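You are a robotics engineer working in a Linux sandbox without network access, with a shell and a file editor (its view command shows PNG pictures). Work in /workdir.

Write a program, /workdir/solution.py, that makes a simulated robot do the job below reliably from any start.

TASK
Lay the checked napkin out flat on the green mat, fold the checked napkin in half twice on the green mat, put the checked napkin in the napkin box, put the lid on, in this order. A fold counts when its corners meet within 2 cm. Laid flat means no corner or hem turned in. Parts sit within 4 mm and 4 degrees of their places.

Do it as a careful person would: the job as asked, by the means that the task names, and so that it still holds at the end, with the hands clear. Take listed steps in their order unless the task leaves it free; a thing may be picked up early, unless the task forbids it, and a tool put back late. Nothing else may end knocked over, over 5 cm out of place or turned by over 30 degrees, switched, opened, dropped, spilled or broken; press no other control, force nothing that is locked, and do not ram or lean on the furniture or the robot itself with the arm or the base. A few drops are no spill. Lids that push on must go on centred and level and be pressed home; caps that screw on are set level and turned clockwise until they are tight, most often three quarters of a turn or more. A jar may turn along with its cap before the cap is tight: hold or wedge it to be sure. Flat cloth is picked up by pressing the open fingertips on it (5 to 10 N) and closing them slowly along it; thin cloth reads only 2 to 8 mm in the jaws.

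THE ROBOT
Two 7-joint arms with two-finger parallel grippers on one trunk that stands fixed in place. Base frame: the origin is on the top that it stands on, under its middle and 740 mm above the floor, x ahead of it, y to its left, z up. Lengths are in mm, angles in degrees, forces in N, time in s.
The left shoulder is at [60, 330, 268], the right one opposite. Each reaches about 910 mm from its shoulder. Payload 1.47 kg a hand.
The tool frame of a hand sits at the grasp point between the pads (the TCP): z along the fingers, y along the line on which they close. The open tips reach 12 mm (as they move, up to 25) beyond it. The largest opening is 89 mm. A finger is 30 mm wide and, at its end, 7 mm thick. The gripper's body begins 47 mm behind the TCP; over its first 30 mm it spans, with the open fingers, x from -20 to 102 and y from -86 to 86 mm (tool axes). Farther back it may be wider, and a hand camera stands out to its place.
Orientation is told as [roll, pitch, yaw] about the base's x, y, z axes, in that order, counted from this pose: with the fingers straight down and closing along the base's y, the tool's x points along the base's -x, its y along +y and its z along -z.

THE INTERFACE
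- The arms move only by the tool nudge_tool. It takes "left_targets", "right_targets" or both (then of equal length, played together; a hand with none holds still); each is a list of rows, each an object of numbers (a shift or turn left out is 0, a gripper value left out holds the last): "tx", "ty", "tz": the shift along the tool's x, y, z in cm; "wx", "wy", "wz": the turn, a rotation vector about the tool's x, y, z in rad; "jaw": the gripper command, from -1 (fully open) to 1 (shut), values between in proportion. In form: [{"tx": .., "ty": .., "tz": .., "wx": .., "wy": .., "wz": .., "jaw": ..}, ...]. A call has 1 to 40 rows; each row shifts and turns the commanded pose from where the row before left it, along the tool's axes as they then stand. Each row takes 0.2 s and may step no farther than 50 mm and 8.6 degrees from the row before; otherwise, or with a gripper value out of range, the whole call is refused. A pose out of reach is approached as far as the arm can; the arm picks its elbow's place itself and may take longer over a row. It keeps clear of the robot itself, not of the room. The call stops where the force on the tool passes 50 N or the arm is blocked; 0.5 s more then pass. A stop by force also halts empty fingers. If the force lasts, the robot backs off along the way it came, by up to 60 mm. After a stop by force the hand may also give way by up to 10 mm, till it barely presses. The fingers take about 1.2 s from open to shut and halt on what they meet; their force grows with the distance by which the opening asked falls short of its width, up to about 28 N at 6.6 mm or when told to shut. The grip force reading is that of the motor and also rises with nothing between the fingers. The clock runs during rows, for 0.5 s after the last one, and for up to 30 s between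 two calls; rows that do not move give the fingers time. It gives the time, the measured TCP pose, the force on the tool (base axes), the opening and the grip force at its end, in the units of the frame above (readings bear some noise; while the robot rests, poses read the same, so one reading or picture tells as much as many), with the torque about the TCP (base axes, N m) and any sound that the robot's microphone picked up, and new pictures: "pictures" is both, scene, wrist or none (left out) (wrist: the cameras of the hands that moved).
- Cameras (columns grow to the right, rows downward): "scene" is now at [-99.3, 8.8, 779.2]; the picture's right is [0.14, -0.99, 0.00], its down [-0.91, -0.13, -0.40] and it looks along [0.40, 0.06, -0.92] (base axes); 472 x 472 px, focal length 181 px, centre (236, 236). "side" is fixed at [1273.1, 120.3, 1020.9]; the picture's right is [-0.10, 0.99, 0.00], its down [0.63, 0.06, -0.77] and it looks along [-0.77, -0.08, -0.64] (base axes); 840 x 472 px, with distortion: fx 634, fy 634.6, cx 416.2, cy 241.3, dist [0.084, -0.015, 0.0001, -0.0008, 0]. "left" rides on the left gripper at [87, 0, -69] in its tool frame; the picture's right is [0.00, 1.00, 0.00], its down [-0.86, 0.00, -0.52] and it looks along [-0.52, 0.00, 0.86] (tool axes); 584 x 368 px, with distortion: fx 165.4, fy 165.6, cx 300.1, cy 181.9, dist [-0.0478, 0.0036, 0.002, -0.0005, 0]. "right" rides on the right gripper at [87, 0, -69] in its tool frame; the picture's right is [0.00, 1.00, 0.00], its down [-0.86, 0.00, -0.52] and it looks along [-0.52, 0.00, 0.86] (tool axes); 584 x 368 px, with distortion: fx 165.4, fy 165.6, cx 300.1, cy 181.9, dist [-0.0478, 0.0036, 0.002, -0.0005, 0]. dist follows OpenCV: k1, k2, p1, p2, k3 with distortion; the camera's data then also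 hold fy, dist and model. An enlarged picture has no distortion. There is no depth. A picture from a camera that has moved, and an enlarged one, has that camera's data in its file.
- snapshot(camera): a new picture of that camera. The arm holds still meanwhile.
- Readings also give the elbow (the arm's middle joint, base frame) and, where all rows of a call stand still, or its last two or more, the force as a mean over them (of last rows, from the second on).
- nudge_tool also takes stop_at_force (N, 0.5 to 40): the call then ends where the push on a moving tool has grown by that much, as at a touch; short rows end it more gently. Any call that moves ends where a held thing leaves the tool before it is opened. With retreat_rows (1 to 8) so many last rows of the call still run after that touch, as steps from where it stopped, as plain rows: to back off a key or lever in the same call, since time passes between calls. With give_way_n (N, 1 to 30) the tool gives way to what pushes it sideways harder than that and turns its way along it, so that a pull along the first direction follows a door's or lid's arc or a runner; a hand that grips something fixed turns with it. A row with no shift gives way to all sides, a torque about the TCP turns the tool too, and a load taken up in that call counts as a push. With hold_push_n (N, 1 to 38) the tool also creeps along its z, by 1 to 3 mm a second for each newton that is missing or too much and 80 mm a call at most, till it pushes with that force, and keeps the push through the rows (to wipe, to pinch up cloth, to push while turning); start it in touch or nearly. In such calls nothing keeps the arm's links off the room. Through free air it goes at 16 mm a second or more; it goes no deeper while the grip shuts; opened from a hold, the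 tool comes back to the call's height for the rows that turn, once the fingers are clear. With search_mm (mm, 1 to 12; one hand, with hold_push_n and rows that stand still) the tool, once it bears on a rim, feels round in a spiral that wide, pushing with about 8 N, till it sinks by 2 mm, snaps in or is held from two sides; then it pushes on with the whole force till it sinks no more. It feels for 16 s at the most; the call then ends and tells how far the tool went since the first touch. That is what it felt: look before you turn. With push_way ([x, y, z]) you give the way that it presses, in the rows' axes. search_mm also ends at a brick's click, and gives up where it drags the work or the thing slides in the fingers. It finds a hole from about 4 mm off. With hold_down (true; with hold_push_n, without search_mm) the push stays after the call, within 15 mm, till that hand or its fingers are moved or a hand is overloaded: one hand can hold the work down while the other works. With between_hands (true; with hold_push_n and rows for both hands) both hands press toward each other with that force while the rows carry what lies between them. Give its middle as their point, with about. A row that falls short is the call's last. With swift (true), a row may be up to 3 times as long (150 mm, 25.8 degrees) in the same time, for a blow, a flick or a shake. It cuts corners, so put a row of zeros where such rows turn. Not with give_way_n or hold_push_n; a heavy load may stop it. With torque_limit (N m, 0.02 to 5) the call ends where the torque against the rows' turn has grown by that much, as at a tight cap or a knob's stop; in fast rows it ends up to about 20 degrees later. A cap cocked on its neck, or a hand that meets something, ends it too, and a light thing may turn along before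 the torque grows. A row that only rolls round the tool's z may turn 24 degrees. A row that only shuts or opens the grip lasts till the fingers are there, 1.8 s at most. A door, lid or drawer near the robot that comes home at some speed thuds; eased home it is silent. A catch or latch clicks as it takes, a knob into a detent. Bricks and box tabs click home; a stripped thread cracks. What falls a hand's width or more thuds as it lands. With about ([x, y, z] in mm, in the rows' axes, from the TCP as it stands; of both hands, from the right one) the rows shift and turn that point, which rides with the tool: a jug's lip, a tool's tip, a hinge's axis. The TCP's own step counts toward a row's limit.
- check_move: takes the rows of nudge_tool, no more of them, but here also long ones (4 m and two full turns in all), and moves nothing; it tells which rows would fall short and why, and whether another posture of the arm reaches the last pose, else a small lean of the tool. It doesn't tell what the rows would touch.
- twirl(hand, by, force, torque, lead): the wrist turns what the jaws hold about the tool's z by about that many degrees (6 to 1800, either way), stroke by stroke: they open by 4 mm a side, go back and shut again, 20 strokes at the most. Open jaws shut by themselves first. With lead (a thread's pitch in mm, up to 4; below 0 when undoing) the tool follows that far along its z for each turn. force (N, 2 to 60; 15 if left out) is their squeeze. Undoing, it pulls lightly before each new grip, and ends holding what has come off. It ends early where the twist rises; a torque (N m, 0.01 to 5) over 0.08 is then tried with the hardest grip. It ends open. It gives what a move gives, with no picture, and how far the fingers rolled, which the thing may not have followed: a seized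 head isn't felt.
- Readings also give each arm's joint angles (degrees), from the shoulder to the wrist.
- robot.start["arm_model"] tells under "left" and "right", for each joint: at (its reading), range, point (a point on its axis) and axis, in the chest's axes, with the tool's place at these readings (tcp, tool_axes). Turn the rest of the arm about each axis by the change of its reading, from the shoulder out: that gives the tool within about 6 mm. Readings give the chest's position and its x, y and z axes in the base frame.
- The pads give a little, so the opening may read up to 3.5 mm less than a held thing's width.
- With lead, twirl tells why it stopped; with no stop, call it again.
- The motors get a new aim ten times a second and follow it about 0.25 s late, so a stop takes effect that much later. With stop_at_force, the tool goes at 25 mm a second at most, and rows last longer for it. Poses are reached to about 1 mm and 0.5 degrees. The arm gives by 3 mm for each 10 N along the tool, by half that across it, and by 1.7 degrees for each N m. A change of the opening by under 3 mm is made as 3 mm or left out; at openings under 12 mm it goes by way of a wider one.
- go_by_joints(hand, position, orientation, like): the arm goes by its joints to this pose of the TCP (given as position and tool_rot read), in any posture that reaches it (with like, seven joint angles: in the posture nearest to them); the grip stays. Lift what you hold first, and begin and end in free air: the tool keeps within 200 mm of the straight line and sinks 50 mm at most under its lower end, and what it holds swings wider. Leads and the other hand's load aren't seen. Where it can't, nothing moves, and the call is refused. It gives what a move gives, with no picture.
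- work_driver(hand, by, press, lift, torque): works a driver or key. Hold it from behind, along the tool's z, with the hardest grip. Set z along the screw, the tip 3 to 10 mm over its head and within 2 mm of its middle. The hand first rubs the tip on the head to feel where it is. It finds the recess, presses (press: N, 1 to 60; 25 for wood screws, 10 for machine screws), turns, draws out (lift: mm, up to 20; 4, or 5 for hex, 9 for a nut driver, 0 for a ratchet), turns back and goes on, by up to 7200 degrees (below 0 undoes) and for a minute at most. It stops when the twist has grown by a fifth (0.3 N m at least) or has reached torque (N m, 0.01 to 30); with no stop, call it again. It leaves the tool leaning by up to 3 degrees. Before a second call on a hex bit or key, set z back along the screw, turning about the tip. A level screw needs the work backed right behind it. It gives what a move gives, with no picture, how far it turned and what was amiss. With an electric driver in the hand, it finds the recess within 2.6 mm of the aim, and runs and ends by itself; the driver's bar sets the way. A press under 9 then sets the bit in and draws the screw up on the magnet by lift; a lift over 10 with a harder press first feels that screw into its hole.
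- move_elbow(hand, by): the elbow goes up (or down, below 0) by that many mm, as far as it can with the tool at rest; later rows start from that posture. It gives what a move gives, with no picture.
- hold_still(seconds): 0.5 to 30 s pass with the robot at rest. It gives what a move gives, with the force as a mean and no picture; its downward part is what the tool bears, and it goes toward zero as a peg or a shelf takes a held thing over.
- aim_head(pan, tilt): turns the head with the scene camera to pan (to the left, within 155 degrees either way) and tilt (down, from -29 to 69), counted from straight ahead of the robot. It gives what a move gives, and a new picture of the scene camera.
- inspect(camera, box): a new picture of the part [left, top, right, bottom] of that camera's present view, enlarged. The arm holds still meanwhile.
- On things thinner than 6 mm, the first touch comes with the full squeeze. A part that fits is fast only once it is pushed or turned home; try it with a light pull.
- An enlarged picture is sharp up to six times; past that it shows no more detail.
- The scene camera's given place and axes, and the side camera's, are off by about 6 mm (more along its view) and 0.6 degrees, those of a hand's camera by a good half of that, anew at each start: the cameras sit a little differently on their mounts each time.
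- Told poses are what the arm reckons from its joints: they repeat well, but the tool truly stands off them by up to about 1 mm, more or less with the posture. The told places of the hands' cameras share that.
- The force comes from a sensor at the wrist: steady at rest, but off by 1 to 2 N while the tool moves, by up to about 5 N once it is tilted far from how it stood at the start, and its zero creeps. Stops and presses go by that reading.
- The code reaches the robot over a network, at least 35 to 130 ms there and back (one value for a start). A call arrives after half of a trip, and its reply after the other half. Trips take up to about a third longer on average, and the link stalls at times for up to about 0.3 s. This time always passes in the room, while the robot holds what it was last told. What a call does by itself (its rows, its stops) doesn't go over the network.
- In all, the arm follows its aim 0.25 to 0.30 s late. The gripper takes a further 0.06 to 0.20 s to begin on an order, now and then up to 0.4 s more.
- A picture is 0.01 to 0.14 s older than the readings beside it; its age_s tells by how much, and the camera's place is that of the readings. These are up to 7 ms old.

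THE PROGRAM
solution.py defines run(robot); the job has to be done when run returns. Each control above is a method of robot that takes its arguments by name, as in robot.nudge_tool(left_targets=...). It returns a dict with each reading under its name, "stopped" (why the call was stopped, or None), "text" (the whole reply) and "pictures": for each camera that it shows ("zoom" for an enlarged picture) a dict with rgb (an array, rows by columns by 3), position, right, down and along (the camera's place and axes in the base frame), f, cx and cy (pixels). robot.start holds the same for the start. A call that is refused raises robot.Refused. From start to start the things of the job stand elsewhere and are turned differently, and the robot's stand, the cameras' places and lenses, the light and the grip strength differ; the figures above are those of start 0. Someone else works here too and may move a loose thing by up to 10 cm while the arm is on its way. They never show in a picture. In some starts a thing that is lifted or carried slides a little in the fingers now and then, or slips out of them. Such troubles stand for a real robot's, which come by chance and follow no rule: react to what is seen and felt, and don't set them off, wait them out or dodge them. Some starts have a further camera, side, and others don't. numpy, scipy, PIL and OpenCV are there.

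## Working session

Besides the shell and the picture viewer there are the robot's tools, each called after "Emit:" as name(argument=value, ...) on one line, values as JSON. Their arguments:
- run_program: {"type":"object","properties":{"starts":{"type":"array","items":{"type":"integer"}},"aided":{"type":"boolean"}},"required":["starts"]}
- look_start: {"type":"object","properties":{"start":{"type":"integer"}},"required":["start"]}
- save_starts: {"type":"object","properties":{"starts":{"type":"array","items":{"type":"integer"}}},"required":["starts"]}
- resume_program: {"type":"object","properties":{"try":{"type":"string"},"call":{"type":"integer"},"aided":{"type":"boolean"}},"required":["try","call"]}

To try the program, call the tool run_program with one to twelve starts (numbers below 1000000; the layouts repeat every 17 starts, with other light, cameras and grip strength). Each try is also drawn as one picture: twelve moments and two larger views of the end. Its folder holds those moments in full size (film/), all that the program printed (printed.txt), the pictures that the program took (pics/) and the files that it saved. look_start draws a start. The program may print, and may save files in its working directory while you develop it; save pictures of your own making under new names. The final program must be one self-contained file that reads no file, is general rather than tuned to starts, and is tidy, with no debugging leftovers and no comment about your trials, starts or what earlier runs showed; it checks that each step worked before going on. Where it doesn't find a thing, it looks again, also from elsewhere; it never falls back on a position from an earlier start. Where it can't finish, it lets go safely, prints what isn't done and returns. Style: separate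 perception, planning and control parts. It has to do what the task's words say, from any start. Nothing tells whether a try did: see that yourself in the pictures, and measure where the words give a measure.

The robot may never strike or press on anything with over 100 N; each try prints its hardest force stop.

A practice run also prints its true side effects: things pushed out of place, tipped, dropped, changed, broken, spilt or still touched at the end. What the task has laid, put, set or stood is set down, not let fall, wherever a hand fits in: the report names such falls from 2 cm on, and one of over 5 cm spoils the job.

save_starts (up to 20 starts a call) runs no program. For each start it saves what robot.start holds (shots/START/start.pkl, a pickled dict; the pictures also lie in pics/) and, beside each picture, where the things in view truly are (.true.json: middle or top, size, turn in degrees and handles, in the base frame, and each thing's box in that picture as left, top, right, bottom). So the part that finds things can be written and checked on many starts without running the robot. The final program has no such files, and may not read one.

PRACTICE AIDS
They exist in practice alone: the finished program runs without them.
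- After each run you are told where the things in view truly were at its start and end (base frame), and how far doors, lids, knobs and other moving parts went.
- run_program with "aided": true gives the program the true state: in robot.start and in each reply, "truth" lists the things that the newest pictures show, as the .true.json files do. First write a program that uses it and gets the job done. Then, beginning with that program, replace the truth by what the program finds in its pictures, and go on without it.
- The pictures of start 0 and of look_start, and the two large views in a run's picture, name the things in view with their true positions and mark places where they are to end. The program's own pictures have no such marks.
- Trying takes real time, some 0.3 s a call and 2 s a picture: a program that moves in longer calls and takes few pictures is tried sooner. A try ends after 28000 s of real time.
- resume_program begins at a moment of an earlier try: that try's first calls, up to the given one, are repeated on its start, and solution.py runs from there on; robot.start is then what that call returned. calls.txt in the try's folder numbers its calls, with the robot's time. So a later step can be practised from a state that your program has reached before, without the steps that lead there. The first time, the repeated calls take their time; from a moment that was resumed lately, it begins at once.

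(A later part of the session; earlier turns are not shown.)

View /workdir/v/m.png

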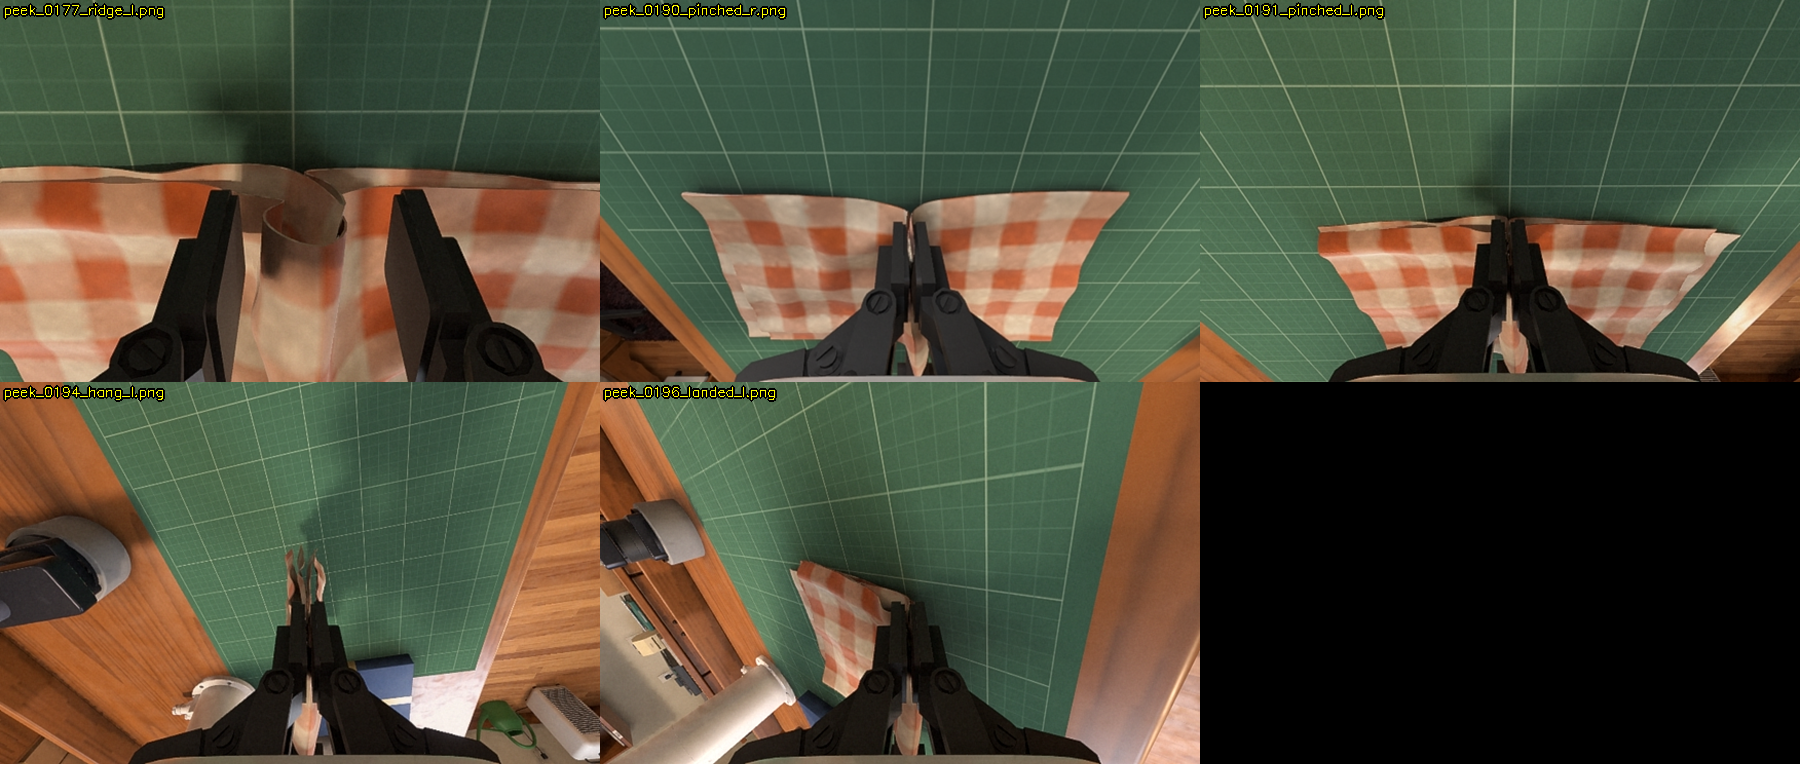

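```bash
cd /workdir && cat dev/x44.py; cat dev/hook.py; cat dev/x39.py; cat /tmp/t.py
```

```text
def variant():
    L=open('/workdir/dev/variants.txt').read().split(); open('/workdir/dev/variants.txt','w').write(' '.join(L[1:])); DEV.note('INFO variant',L[0]); return L[0]
def corners_now(): return np.array(DEV.truth['checked napkin']['own_corners'],float)
def leaned(p,e,b):
    r=np.radians(b); return pose_at(p[:2]+TIP*np.sin(r)*e,p[2]-TIP*(1-np.cos(r)),p[3],b*left_of(e))
class LeanGrasp(Grasp):
    leans=(0.,0.)
    def stance(self,middle,height,turn=0.,gap=None):
        S=Grasp.stance(self,middle,height,turn,gap); d=turned(unit(self.hold.places[0]-self.hold.places[1]),turn)
        return {h:leaned(shifted(p,z=15*np.sin(np.radians(max(self.leans)))),s*d,b) for (h,p),s,b in zip(S.items(),(1,-1),self.leans)}
def shot(a,h,tag,box=(170,110,430,290)):
    z=a.call('inspect',camera=h,box=list(box)); cv2.imwrite(f'peek_{DEV.n+DEV.base:04d}_{tag}_{h[0]}.png',z['pictures']['zoom']['rgb'][:,:,::-1])
def fold2(job,cloth,toward,V):
    a=job.arms; K=dict(H=38,tips=16,op=40,tow=30,deep=18); K.update({k:float(v) for k,v in (w.split('=') for w in V)}); globals().update(K)
    lay=job.approach(second_folds(cloth,toward,job.mat,job.blocks)); g=lay.grasp; M,P=g.yaws; m0,p0=g.start[M],g.start[P]
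    d=unit(m0[:2]-p0[:2])
    DEV.corners(job,lay,'before')
    a.pinch({M:m0},'middle')
    for low in (deep,deep-4,deep-8):
        a.move([{M:shifted(m0,z=45)}],step=15); a.wait([M],3,34)
        a.move([{M:shifted(m0,z=low)}],step=10); a.wait([M],opening=0,may_stop=True); a.wait([M],1)
        DEV.note('INFO M',a.opening(M))
        if 2.05<a.opening(M)<6: break
    a.wait([P],1,op)
    a.move([{M:shifted(m0,z=H),P:shifted(p0,z=tips)}],step=20)
    a.move([a.stance(HANDS,tow*d)],step=8); shot(a,P,'ridge',(200,130,400,270))
    lay=replace(lay,grasp=g.moved(tow*d)); DEV.corners(job,lay,'tent')
    a.shut_on_ridge(P)
    a.move([lifted(lay.grasp.start,50)],step=12)
    DEV.note('INFO openings',[a.opening(h) for h in g.yaws])
    DEV.corners(job,lay,'pinched')
    cloth=job.hang_and_lay(lay)
    DEV.corners(job,lay,'end'); DEV.stage(job,'folded twice',(lay.course,turned(d,lay.turn))); is_folded(cloth,2)
    return cloth,lay.course,turned(d,lay.turn)
_lfo=Arms.let_fall_outward
def lfo(self,hands,inward):
    _lfo(self,hands,inward)
    if len(hands)==2: self.move([parted({h:raised(p) for h,p in self.aim.items()})],guarded=False)
Arms.let_fall_outward=lfo

_stance=Grasp.stance
def stance(self,middle,height,turn=0.,gap=None):
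    S=_stance(self,middle,height,turn,gap); sp=getattr(self.hold,'splay',0)
    if not sp: return S
    d=turned(unit(self.hold.places[0]-self.hold.places[1]),turn)
    return {h:leaned(shifted(p,z=15*np.sin(np.radians(sp))),s*d,sp) for (h,p),s in zip(S.items(),(1,-1))}
def pinning(self, opening):
    lean = left_of(-SCOOP_LEAN * self.hold.inward)
    height = finger_reach(opening) - TIP - opening / 2 * np.radians(SCOOP_LEAN)
    stance = self.stance(self.middle - self.hold.inward * opening / 2, height)
    return {hand: pose_at(pose, pose[2], pose[3], pose[4:]+lean) for hand, pose in stance.items()}
Grasp.stance=stance; Grasp.pinning=pinning
def scoop(self, grasp):
    hands=list(grasp.yaws)
    openings = [float(opening) for opening in np.repeat(np.arange(grasp.hold.depth + 10, 11, -5), 2)] + [0.] * 5
    stances = [grasp.pinning(max(opening, 4)) for opening in openings]
    self.move([lifted(stances[0], 40), lifted(stances[0], 6)], openings[0], step=25)
    self.press(grasp.yaws, 5)
    sink = {hand: self.aim[hand][2] - pose[2] for hand, pose in stances[0].items()}
    self.move([{hand: shifted(pose, z=sink[hand]) for hand, pose in stance.items()} for stance in stances], openings)
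    last=0
    for drag in (7,13,19,None):
        self.wait(hands,3); DEV.note('INFO scoop',[self.opening(h) for h in hands],[self.push(h) for h in hands])
        hands=[h for h in hands if self.opening(h)>5.5]
        if not hands or drag is None: break
        for h in hands: shot(self,h,'jam',(220,130,380,250))
        steps=[(20.,last)]*3+[(20.,drag)]*2+[(14.,drag)]*2+[(0.,drag)]*4; last=drag
        self.move([{h:shifted(grasp.pinning(max(o,4))[h],d*grasp.hold.inward,sink[h]) for h in hands} for o,d in steps],[o for o,_ in steps])
    self.move([self.stance(grasp.yaws, z=16)], may_stop=True)
    DEV.note('INFO scooped', [self.opening(hand) for hand in grasp.yaws])
Arms.scoop=scoop
def second_folds(cloth, toward_crease, mat, blocks):
    holds = sorted(halving_holds(cloth), key=lambda hold: hold.width)[:2]
    holds = [replace(hold, places=sorted(hold.places, key=lambda place: -place @ toward_crease)) for hold in holds]
    return plan_fold(holds, mat, blocks, (400., 20.), (180,))
def relay(job,cloth,toward,gap=124.,place=(400,0)):
    a=job.arms
    h=min(edge_holds(cloth,BITE),key=lambda e:e.inward@toward); m=np.mean(h.places,0); u=unit(h.places[1]-h.places[0])
    h=replace(h,places=[m-u*gap/2,m+u*gap/2]); behind=abs(u[0])>0.7; h.splay=6*behind
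    lay=job.approach(plan_fold([h],job.mat,job.blocks,place,(90,-90) if behind else (180,0)),BITE+10); hands=list(lay.grasp.yaws)
    DEV.corners(job,lay,'before'); a.scoop(lay.grasp); DEV.corners(job,lay,'pinched')
    a.move(lay.lift(),step=25); a.wait(hands,3); DEV.corners(job,lay,'hang')
    a.move(lay.stances(),step=15); DEV.corners(job,lay,'landed'); a.let_fall_outward(hands,-lay.course)
    cloth=job.survey(); DEV.corners(job,lay,'end'); DEV.stage(job,'relaid',lay.course); is_folded(cloth,2)
    return cloth,lay
def experiment(robot):
    V=variant().split(','); job=Job(robot); DEV.restore(job,V[0]); job.clutter=[]
    cloth=job.survey()
    cloth,c2,m=fold2(job,cloth,job.extra,V[2:])
    for k in V[1]:
        cloth,lay=relay(job,cloth,m if k=='m' else c2); m,c2=turned(m,lay.turn),turned(c2,lay.turn)


# ---- development hook (not in the final program) ----
import time as _time, pickle as _pickle, glob as _glob, traceback as _tb, os as _os
np.set_printoptions(precision=1, suppress=True, linewidth=220)
class _Dev:
    def __init__(s): s.f=open('log.txt','a',buffering=1); s.n=0; s.k=0; s.t0=_time.time(); s.truth={}; s.clock=0; s.base=0
    def note(s,*a): print('  NOTE',*[round(float(x),1) if isinstance(x,(float,np.floating)) else x for x in a],file=s.f)
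    def show(s,cloth,marks=None,text=''):
        t=cloth.top; im=np.ascontiguousarray(np.clip(t.rgb,0,255).astype(np.uint8)[::-1,::-1,::-1]); H,W=im.shape[:2]
        px=lambda p:(int(round(W-1-(p[1]-t.low[1])/t.step)),int(round(H-1-(p[0]-t.low[0])/t.step)))
        if marks is None: s.k+=1; s.cloth=cloth
        for c in cloth.corners:
            if c.quality>0.15: cv2.putText(im,'%d'%(c.quality*100),px(c.place-c.inward*24+[-6,14]),0,0.6,(0,0,255) if c.quality>0.4 else (255,0,0),2)
        for p in (marks if marks is not None else []): cv2.drawMarker(im,px(p),(0,0,0),cv2.MARKER_CROSS,16,2)
        for p in s.truth.get('checked napkin',{}).get('own_corners',[]): cv2.circle(im,px(p),3,(255,255,0),1)
        cv2.putText(im,f'call {s.n+s.base} '+text,(4,H-8),0,0.6,(255,255,255),2)
        cv2.imwrite(f'top_{s.k:02d}.png',im)
        if text: s.note('plan',text)
    def plan(s,lay):
        s.show(s.cloth,lay.hold.places,f"{lay.hold.kind} w{lay.hold.width:.0f} {''.join(h[0] for h in lay.grasp.yaws)} t{lay.turn:.0f} c{heading(lay.course):.0f} {lay.profile[0][0]:.0f}")
    def save(s,view,tag): cv2.imwrite(f'peek_{s.n+s.base:04d}_{tag}.png',view.picture['rgb'][:,:,::-1])
    def stage(s,job,name,extra=None):
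        if s.clock>MAXCLOCK and name=='unfold': raise GiveUp('dev time cap')
        st={k:v for k,v in job.__dict__.items() if k not in('arms','eyes')}; st['extra']=extra
        st['history']=[(l.hold.__dict__,l.grasp.yaws,l.turn,l.course,l.origin,l.profile) for l in job.history]
        st['blocks']={k:dict(v.__dict__) for k,v in job.blocks.items()}; st['homes']={k:dict(v.__dict__) for k,v in job.homes.items()}; st['mat']=dict(job.mat.__dict__)
        _pickle.dump((s.clock,st,job.eyes.mounts,job.arms.aim),open(f'state_{s.n+s.base:04d}.pkl','wb')); s.note('STAGE',name,'call',s.n+s.base)
    def restore(s,job,folder):
        clock=job.arms.readings['clock']; best=None
        for f in sorted(_glob.glob(f'/workdir/runs/{folder}/state_*.pkl')):
            d=_pickle.load(open(f,'rb'))
            if d[0]<=clock+0.3: best=d; s.base=int(f[-8:-4])
        c,st,mounts,aim=best; job.__dict__.update(st); job.eyes.mounts=mounts
        job.blocks={k:Block(**v) for k,v in st['blocks'].items()}; job.homes={k:Block(**v) for k,v in st.get('homes',{}).items()}; job.mat=Mat(**st['mat'])
        job.history=[Lay(Grasp(Hold(**{k:v for k,v in a.items() if k in Hold.__dataclass_fields__}),y),*r) for a,y,*r in st.get('history',[])]
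        s.note('restored',c,clock)
    def peek(s,arms,tag,on=True,box=(210,130,390,270)):
        if PEEK and on:
            for h in HANDS:
                d=arms.call('inspect',camera=h,box=list(box)); cv2.imwrite(f'peek_{s.n+s.base:04d}_{tag}_{h[0]}.png',d['pictures']['zoom']['rgb'][:,:,::-1])
    def shot(s,arms,h,tag,box=(200,130,400,270)):
        if PEEK: d=arms.call('inspect',camera=h,box=list(box)); cv2.imwrite(f'peek_{s.n+s.base:04d}_{tag}_{h[0]}.png',d['pictures']['zoom']['rgb'][:,:,::-1])
    def corners(s,job,lay,tag):
        hands=list(lay.grasp.yaws)
        if PEEK and tag not in('before','end'):
            for h in (hands if tag=='pinched' else hands[-1:]):
                d=job.arms.call('inspect',camera=h,box=[110,50,490,310]); cv2.imwrite(f'peek_{s.n+s.base:04d}_{tag}_{h[0]}.png',d['pictures']['zoom']['rgb'][:,:,::-1])
        if 'checked napkin' not in s.truth: return
        C=np.array(s.truth['checked napkin']['own_corners'],float)
        o,c=(lay.grasp.middle,lay.hold.inward) if tag in('before','pinched','tent') else (lay.origin,-lay.course)
        if tag=='before':
            u=(C[:,:2]-o)@c; v=(C[:,:2]-o)@left_of(c); s.order=np.lexsort((v,u>u.mean())) if len(hands)==2 else np.arange(4)
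        C=C[s.order]; s.note('REL',tag,np.round(np.c_[(C[:,:2]-o)@c,(C[:,:2]-o)@left_of(c),C[:,2]]).astype(int).tolist())
        if tag=='end':
            D=np.linalg.norm(C[:,None]-C,axis=-1); s.note('RESULT',np.round(np.sort(D[np.triu_indices(4,1)])).astype(int).tolist(),'top',s.truth['checked napkin']['top_z'])
    def wrap(s,robot):
        dev=s
        class Proxy:
            start=robot.start; Refused=robot.Refused
            def __getattr__(p,name):
                def f(**k):
                    d=getattr(robot,name)(**k); dev.n+=1; dev.clock=d.get('clock',dev.clock)
                    opts={a:b for a,b in k.items() if 'targets' not in a}; rows=len(k.get('left_targets') or k.get('right_targets') or [])
                    hs=[h for h in HANDS if h+'_targets' in k and name!='check_move']
                    print(f"[{dev.n+dev.base} {_time.time()-dev.t0:.0f}s c{dev.clock}] {name[:5]} {rows or ''} {opts or ''}",*[f"{h[0]}:{np.array(d[h+'_position'])} {np.array(d[h+'_tool_rot'])} F{d[h+'_force']} M{d[h+'_moment']} o{d[h+'_opening']} g{d[h+'_gripper_force']:.0f} j{[round(x) for x in d[h+'_joint angles'][2::2]]}" for h in hs],file=dev.f)
                    for l in d['text'].split('\n'):
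                        if not l.startswith(('left_','right_','clock','chest','head ')) and 'times; it has' not in l and 'joints allow' not in l and l!='taken' and 'stops so far' not in l: print('    !',l,file=dev.f)
                    for t in d.get('truth') or []:
                        if 'centre' in t and d.get('pictures') and 'shirt' not in t['name']:
                            old=dev.truth.get(t['name']); dev.truth[t['name']]=t
                            if 'own_corners' in t:
                                if old is None or old['own_corners']!=t['own_corners']:
                                    C=np.array(t['own_corners']); D=np.linalg.norm(C[:,None]-C,axis=-1)
                                    print('  TRUE napkin',C.astype(int).tolist(),'open',t['lies_open'],'top',t['top_z'],'d',np.round(D[[0,1,2,3,0,1],[1,2,3,0,2,3]]).astype(int).tolist(),file=dev.f)
                            elif old is None or (old['centre'],old['yaw'])!=(t['centre'],t['yaw']): print('  TRUE',t['name'],t['centre'],t['yaw'],'tilt',t.get('tilt'),t.get('foot_top_z'),file=dev.f)
                    return d
                return f
        return Proxy()
DEV=_Dev(); PEEK=True; MAXCLOCK=430
_run=run
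def run(robot):
    try: (experiment if 'experiment' in globals() else _run)(DEV.wrap(robot))
    except Exception: DEV.note('EXCEPTION',_tb.format_exc()); print(_tb.format_exc()[-600:])

X0={0:363.1,1:400.4,2:426.8,3:380.6,4:336.1,5:350.9,6:435.9,7:359.4,8:428.4,9:363.8,10:436.8,11:372.8,12:387.8,13:348.1,14:373.3,15:345.5,16:359.8}
MAXCLOCK=330
_if=is_folded
def spread(n):
    C=np.array(DEV.truth['checked napkin']['own_corners'],float); D=np.linalg.norm(C[:,None]-C,axis=-1); return np.sort(D[np.triu_indices(4,1)])[1 if n==1 else 5]
def is_folded(cloth,times):
    DEV.note('INFO is_folded',_if(cloth,times)); return spread(times)<45
def relay(job,cloth,toward):
    Q=cloth_corners(cloth); k=int(np.argmax([(Q[k]+Q[k-3])@toward for k in range(4)])); a,b=Q[k],Q[k-3]
    h=edge_hold(a,b,Q.mean(0),BITE); m=np.mean(h.places,0); u=unit(b-a); h=replace(h,places=[m-u*60.6,m+u*60.6])
    lay=job.approach(plan_fold([h],job.mat,job.blocks,(0,180)),BITE+10)
    DEV.corners(job,lay,'before'); job.arms.scoop(lay.grasp); DEV.corners(job,lay,'pinched')
    cloth=job.hang_and_lay(lay); DEV.corners(job,lay,'end'); DEV.stage(job,'relaid',lay.course); _if(cloth,2)
    return cloth,lay.course
def plan_kite(cloth,toward_crease,box):
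    Q=cloth_corners(cloth); C=np.array(DEV.truth['checked napkin']['own_corners'],float)[:,:2].mean(0)
    M=max(Q,key=lambda q:length(q-C)); d=unit(Q.mean(0)-M)
    hold=Hold('hem',[M+40*d],d,40.)
    profile=[(-125,215),(-122,182),(-95,160),(-40,115),(20,62),(62,24),(76,13)]
    options=[]
    for grasp,k in itertools.product(grasps_for(hold),range(4)):
        course=way(box.yaw+45+90*k); turn=wrap(heading(-course)-heading(d))
        lay=Lay(grasp,turn,course,box.centre,profile); options.append((abs(turn)-min(slack(lay.stances()),40),lay))
    return feasible(options,Lay.stances)
def experiment(robot):
    global plan_packing
    S=min(X0,key=lambda s:abs(X0[s]-robot.start['left_position'][0]))
    job=Job(robot); job.clear_mat()
    try: cloth=job.lay_flat()
    except GiveUp:
        cloth=job.survey()
        if cloth.share<0.88: return
    DEV.stage(job,'flat')
    cloth,toward=job.fold_once(cloth); cloth,toward=job.fold_again(cloth,toward)
    if S in (1,2,5,8,10,13,16):
        cloth,toward=relay(job,cloth,toward)
        if spread(2)>45: return
    if S%2: plan_packing=plan_kite
    DEV.note('INFO packing','kite' if S%2 else 'middle')
    job.pack(cloth,toward)
import importlib.util,numpy as np,pickle,glob,os
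os.chdir('/tmp'); sp=importlib.util.spec_from_file_location('s','/workdir/solution.py'); S=importlib.util.module_from_spec(sp); import sys; sys.modules['s']=S; sp.loader.exec_module(S)
d=pickle.load(open(sorted(glob.glob('/workdir/runs/063_start8/state_*'))[0],'rb'))[1]
blocks={k:S.Block(**v) for k,v in d['blocks'].items()}
import inspect,re
prof=eval(re.search(r'profile = (.*)',inspect.getsource(S.second_folds)).group(1))
class C: pass
for mc in ((315,-50),(265,-200),(265,50),(465,-200),(465,50)):
  mat=S.Mat(np.array(mc)-[225.,300],np.array(mc)+[225.,300]); wc=S.work_centre(mat)
  blocks={'box':S.Block(np.array([mc[0]+100.,wc[1]+385]),0,202,40),'lid':S.Block(np.array([mc[0]+100.,wc[1]-385]),0,212,24)}
  u=S.way(90); m=np.clip([410.,0],mat.low+105,mat.high-105); hs=[S.Hold('middle',[m-61*u,m+61*u],s*S.left_of(u),0,158) for s in (1,-1)]
  L=list(S.plan_fold(hs,mat,blocks,(410,-110),(0,),prof))
  print(mc,[(round(l.turn),l.origin.round(),round(S.heading(l.course)),round(S.slack(l.stances()))) for l in L[:3]])
  if L:
    l=L[0]; cen=l.origin-77*l.course; h=S.Hold('hem',[l.origin-32*l.course+s*60.6*S.left_of(l.course) for s in (1,-1)],-l.course,32,158)
    c=C(); c.centre=cen; S.outer_square=lambda c:S.Block(cen,S.heading(l.course),158,0).corners()
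    P=S.packing_places(c,h,blocks['box'],mat); print('   ',len(P),[(p.centre.round(),round(p.yaw),round(S.slack(next(S.plan_packing(h,p)).stances()))) for p in P[:2]])
```

```bash
cd /workdir && sed -n 215,481p src/b_see.py
```

```text
    Gives the block and the mount, or None where too little of the outline agrees.
    """
    def unpack(x):
        fitted = replace(block, centre=block.centre + x[:2], yaw=block.yaw + x[2], side=block.side + x[3])
        return fitted, mount + x[4:] if calibrate else mount

    def misfit(x):
        fitted, corrected = unpack(x)
        parts = [edge_misfit(View(p, corrected), fitted, f) for p, f in zip(pictures, finds)]
        return np.concatenate(parts + [x[3:] * prior])

    prior = np.array([1.] + ([0.15] * 3 + [1.5] * 3) * calibrate)
    x = np.zeros(3 + len(prior))
    for reach in reaches:
        fitted, corrected = unpack(x)
        finds = [block_edges(View(p, corrected), fitted, reach) for p in pictures]
        if sum(map(len, finds)) < 30:
            return None
        x = least_squares(misfit, x, loss='soft_l1' if reach > 10 else 'cauchy', f_scale=0.5).x
    agreeing = np.vstack(finds)[np.abs(misfit(x)[:-len(prior)]) < 1.5]
    sides = np.bincount(agreeing[:, 0].astype(int) % 4, minlength=4)
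    return unpack(x) if np.sort(sides)[1] >= 6 else None


def find_clutter(view, mat, block):
    """The convex outlines of the other things that stand on the wood round a block."""
    top = TopView(view, (110, block.centre[1] - 450), (mat.high[0] + 30, block.centre[1] + 450), step=4.)
    wood = top.seen & ~top.inside(replace(block, side=block.side + 50).corners())
    wood &= np.maximum(mat.low - top.xy, top.xy - mat.high).max(-1) > 16
    for shoulder in SHOULDER.values():
        wood &= np.linalg.norm(top.xy - shoulder, axis=-1) > 110
    tint, light = warmth(top.rgb), top.rgb.sum(-1)
    tint, light = tint / np.percentile(tint[wood], 70), light / np.median(light[wood])
    pale = tidy(wood & (tint < 0.5) & (light > 0.7) & ~is_blue(top.rgb), cv2.MORPH_CLOSE, 3)
    count, labels = cv2.connectedComponents(tidy(pale, cv2.MORPH_OPEN, 3).astype(np.uint8))
    outlines = []
    for blob in (labels == k for k in range(1, count)):
        grown = tidy(blob, cv2.MORPH_DILATE, 7)
        glare = (wood & grown & (np.abs(tint - 0.6) < 0.1)).sum() > 0.4 * (wood & grown & ~blob).sum()
        if blob.sum() > 60 and np.percentile(light[blob], 75) > 1 and not glare:
            outlines.append(top.places(cv2.approxPolyDP(cv2.convexHull(largest_contour(grown)), 1, True)))
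    return outlines


# ----- napkin -------------------------------------------------------------------------

OUTLINE_STEP = 2.


@dataclass
class Corner:
    """A tip of the cloth's outline; `quality` tells how much it looks like a corner of the napkin."""
    place: np.ndarray
    index: int
    back: np.ndarray
    ahead: np.ndarray
    angle: float
    quality: float

    @property
    def inward(self):
        return unit(self.back + self.ahead)

    @property
    def clear(self):
        return self.quality > 0.4


@dataclass
class Cloth:
    """The napkin from above; its outline runs anticlockwise."""
    top: TopView
    mask: np.ndarray
    outline: np.ndarray
    weave: np.ndarray
    corners: list = field(default_factory=list)

    @property
    def share(self):
        """How much of the flat napkin's area it covers."""
        return float(self.mask.sum() * self.top.step ** 2) / NAPKIN ** 2

    @property
    def centre(self):
        return self.top.xy[self.mask].mean(0)

    def along_outline(self, index, start, stop):
        """The outline from `start` to `stop` mm after the point `index`; before it where negative."""
        steps = np.arange(start, stop + np.sign(stop - start), np.sign(stop - start) * OUTLINE_STEP)
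        return self.outline[(index + np.round(steps / OUTLINE_STEP).astype(int)) % len(self.outline)]

    def covers(self, places):
        return self.top.read(self.mask, np.asarray(places))

    def run_to_edge(self, starts, direction):
        """How far lines from the starts mostly run before they leave the cloth."""
        steps = np.arange(0, 130, 0.5)
        on_cloth = self.covers(starts[:, None] + steps[:, None] * direction) & (steps < steps[-1])
        return float(np.median(steps[on_cloth.argmin(1)]))

    def corner_near(self, place, inward_a, inward_b, leeway=20):
        """Where the two edges meet that leave a corner near a place roughly along the given ways."""
        for depth, nearest in ((leeway + 10, leeway), (25, 10), (25, 8)):
            offsets = np.arange(nearest, nearest + 27, 3)[:, None]
            for along, across in ((inward_a, inward_b), (inward_b, inward_a)):
                place = place + (depth - self.run_to_edge(place + depth * along + offsets * across, -along)) * along
        return place

    def weave_at(self, place, radius=30):
        near = self.weave[np.linalg.norm(self.top.xy - place, axis=-1) < radius]
        return near.sum() / (np.abs(near).sum() + 1e-6)

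    def follows_checks(self, place, along):
        """From 1 where the checks round a place run with a direction to -1 where they run aslant."""
        return float((self.weave_at(place) * np.exp(-4j * np.radians(heading(along)))).real)

    def along_checks(self, place, along):
        """The run of the checks round a place that is nearest to a direction."""
        return turned(along, wrap(np.angle(self.weave_at(place), deg=True) / 4 - heading(along), 90))

    def between_stripes(self, place, across):
        """The nearest place in a direction where one stripe of the checks ends and the next begins."""
        steps, offsets = np.arange(-38, 39), np.arange(-9, 10)
        patch = self.top.read(self.top.rgb, place + steps[:, None, None] * across + offsets[:, None] * left_of(across))
        shade, window = greenness(patch).mean(1), np.hanning(len(steps))
        wave = (window * (shade - np.average(shade, weights=window))) @ np.exp(1j * np.pi * steps / STRIPE)
        return place + wrap((np.angle(wave) / np.pi + 0.5) * STRIPE, STRIPE) * across


def cloth_mask(top, mat):
    """Where the napkin is: told from the mat by its colour, and from the wood by its pale checks."""
    rgb = cv2.GaussianBlur(top.rgb, (0, 0), 0.8)
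    depth = np.minimum((top.xy - mat.low).min(-1), (mat.high - top.xy).min(-1))
    green = is_green(rgb) & (depth > 0)
    if not green.any():
        return np.zeros_like(green)
    limit = 0.3 * np.median(greenness(rgb)[green])
    not_mat = (greenness(rgb) < limit) & (warmth(rgb) > -0.02) & (rgb.sum(-1) > 60)
    mask = not_mat & (depth > 6)
    wood = (depth < -12) & (warmth(rgb) > 0.1)
    if wood.any():
        pale = not_mat & (depth <= 6) & (warmth(rgb) < 0.55 * np.median(warmth(rgb)[wood]))
        pale = tidy(pale, cv2.MORPH_OPEN, 9)
        mask |= tidy(mask | pale, cv2.MORPH_CLOSE, 35) & not_mat & (depth <= 6)
    for shoulder in SHOULDER.values():
        mask &= np.linalg.norm(top.xy - shoulder, axis=-1) > 95
    return tidy(tidy(mask, cv2.MORPH_OPEN, 5), cv2.MORPH_CLOSE, 5)


def find_cloth(view, mat, z=1., window=None):
    top = TopView(view, *(window or (mat.low - 30, mat.high + 30)), z)
    contour = largest_contour(cloth_mask(top, mat))
    if contour is None or cv2.contourArea(contour) < 2500:
        return None
    mask = cv2.drawContours(np.zeros(top.seen.shape, np.uint8), [contour], -1, 1, -1) > 0
    cloth = Cloth(top, mask, even_outline(top.places(contour)), weave_of(top, mask))
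    cloth.corners = find_corners(cloth)
    return cloth


def even_outline(points):
    if np.sum(points[:, 0] * np.roll(points[:, 1], -1) - points[:, 1] * np.roll(points[:, 0], -1)) < 0:
        points = points[::-1]
    points = sum(np.roll(points, k, 0) for k in range(-2, 3)) / 5
    run = np.concatenate([[0], np.cumsum(np.linalg.norm(np.diff(points, axis=0), axis=1))])
    steps = np.arange(0, run[-1], OUTLINE_STEP)
    return np.stack([np.interp(steps, run, points[:, k]) for k in range(2)], 1)


def weave_of(top, mask):
    """The run of the checks at each place: a complex number with four times their heading."""
    shade = cv2.GaussianBlur(np.log(top.rgb[..., 1:].sum(-1) + 20), (0, 0), 1.5)
    slope = cv2.Sobel(shade, cv2.CV_32F, 0, 1) + 1j * cv2.Sobel(shade, cv2.CV_32F, 1, 0)
    inner = tidy(mask, cv2.MORPH_ERODE, 11)
    strength = np.minimum(np.abs(slope), np.percentile(np.abs(slope)[mask], 85)) ** 2
    return inner * strength * np.exp(4j * np.angle(slope))


def find_corners(cloth):
    outline, span = cloth.outline, int(26 / OUTLINE_STEP)
    back, ahead = np.roll(outline, span, 0) - outline, np.roll(outline, -span, 0) - outline
    angles = np.degrees(np.arctan2(back[:, 1], back[:, 0]) - np.arctan2(ahead[:, 1], ahead[:, 0])) % 360
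    sharpest = np.min([np.roll(angles, k) for k in range(-span, span + 1)], 0)
    corners = []
    for index in np.flatnonzero((angles == sharpest) & (angles < 145)):
        (a, way_a, rough_a), (b, way_b, rough_b) = (
            fit_line(cloth.along_outline(index, sign * 6, sign * 42)) for sign in (-1, 1))
        angle = (heading(way_a) - heading(way_b)) % 360
        place = crossing(a, way_a, b, way_b)
        blunt = length(place - outline[index])
        checks = cloth.follows_checks(outline[index] + 32 * unit(way_a + way_b),
                                      turned(unit(way_a + way_b), 45))
        quality = (np.exp(-((angle - 90) / 24) ** 2 - (max(rough_a, rough_b) / 2.5) ** 2 - (blunt / 10) ** 2)
                   * np.clip(0.4 + checks, 0, 1))
        corners.append(Corner(place if blunt < 5 else outline[index], index, way_a, way_b, angle, quality))
    return corners


def outer_square(cloth):
    """The corners, anticlockwise, of the four straight lines that the outline mostly runs along."""
    rough = cv2.boxPoints(cv2.minAreaRect(cloth.outline.astype(np.float32))).astype(float)
    if left_of(rough[1] - rough[0]) @ (rough[2] - rough[1]) < 0:
        rough = rough[::-1]
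    sides = list(zip(rough, np.roll(rough, -1, 0)))
    nearest = np.argmin([distance_to_segment(cloth.outline, a, b) for a, b in sides], 0)
    lines = []
    for k, (a, b) in enumerate(sides):
        points = cloth.outline[nearest == k]
        if len(points) < 10:
            return rough
        line = cv2.fitLine(points.astype(np.float32), cv2.DIST_HUBER, 0, 0.01, 0.01)[:, 0].astype(float)
        lines.append((line[2:], line[:2]))
    return np.array([crossing(*lines[k - 1], *lines[k]) for k in range(4)])


def cloth_corners(cloth):
    """The corners of a napkin that lies square, in the order of `outer_square`."""
    rough = outer_square(cloth)
    return np.array([cloth.corner_near(p, unit(rough[k - 1] - p), unit(rough[k - 3] - p)) for k, p in enumerate(rough)])


def side_lengths(corners):
    return np.linalg.norm(np.roll(corners, -1, 0) - corners, axis=1)


def straying(cloth, corners):
    """How far the outline strays from a quadrangle."""
    to_sides = [distance_to_segment(cloth.outline, a, b) for a, b in zip(corners, np.roll(corners, -1, 0))]
    return float(np.min(to_sides, 0).max())


def shortfalls(cloth, corners):
    """How far short the outline falls of each corner of a quadrangle."""
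    return np.linalg.norm(cloth.outline[:, None] - corners, axis=-1).min(0)


def unevenness(cloth):
    """By how much the outline misses that of the flat napkin; zero or less with no corner or hem turned in."""
    corners = outer_square(cloth)
    skew = abs(length(corners[0] - corners[2]) - length(corners[1] - corners[3]))
    DEV.note('flat?', side_lengths(corners), 'stray', straying(cloth, corners), 'short', shortfalls(cloth, corners), 'skew', skew, 'share', round(cloth.share, 2).__repr__())
    return max(NAPKIN - 7 - side_lengths(corners).min(), straying(cloth, corners) - 8,
               shortfalls(cloth, corners).max() - 10, (skew - 25) / 3)


def is_folded(cloth, times):
    """Whether the outline is that of the napkin folded in half once or twice, with its edges meeting."""
    corners = outer_square(cloth)
    DEV.note('FOLD', times, side_lengths(corners), straying(cloth, corners), shortfalls(cloth, corners))
    excess = np.sort(side_lengths(corners)) - NAPKIN / np.array([2, 2, times, times])
    return -16 < excess.min() and excess.max() < 24 and excess.mean() < 14 and straying(cloth, corners) < 15


def lies_in_box(view, box):
    """Whether the twice folded napkin lies on the floor of the box, seen from above."""
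    top = TopView(view, box.centre - 150, box.centre + 150, box.top)
    warm = top.inside(replace(box, side=BOX_INSIDE + 2).corners()) & (warmth(top.rgb) > -0.02)
    contour = largest_contour(tidy(warm, cv2.MORPH_OPEN, 7))
    if contour is None:
        return False
    outline = turned(top.places(contour) - box.centre, -box.yaw).astype(np.float32)
    scale = (view.origin[2] - 8) / (view.origin[2] - box.top)
    size = scale * np.array(cv2.minAreaRect(outline)[1])
    filled = scale ** 2 * cv2.contourArea(outline) / max(size.prod(), 1)
    DEV.note('PACK', size, round(filled, 2).__repr__(), np.abs(outline).max())
    return np.abs(outline).max() < BOX_INSIDE / 2 - 1 and size.min() > 135 and size.max() < 184 and filled > 0.8
```

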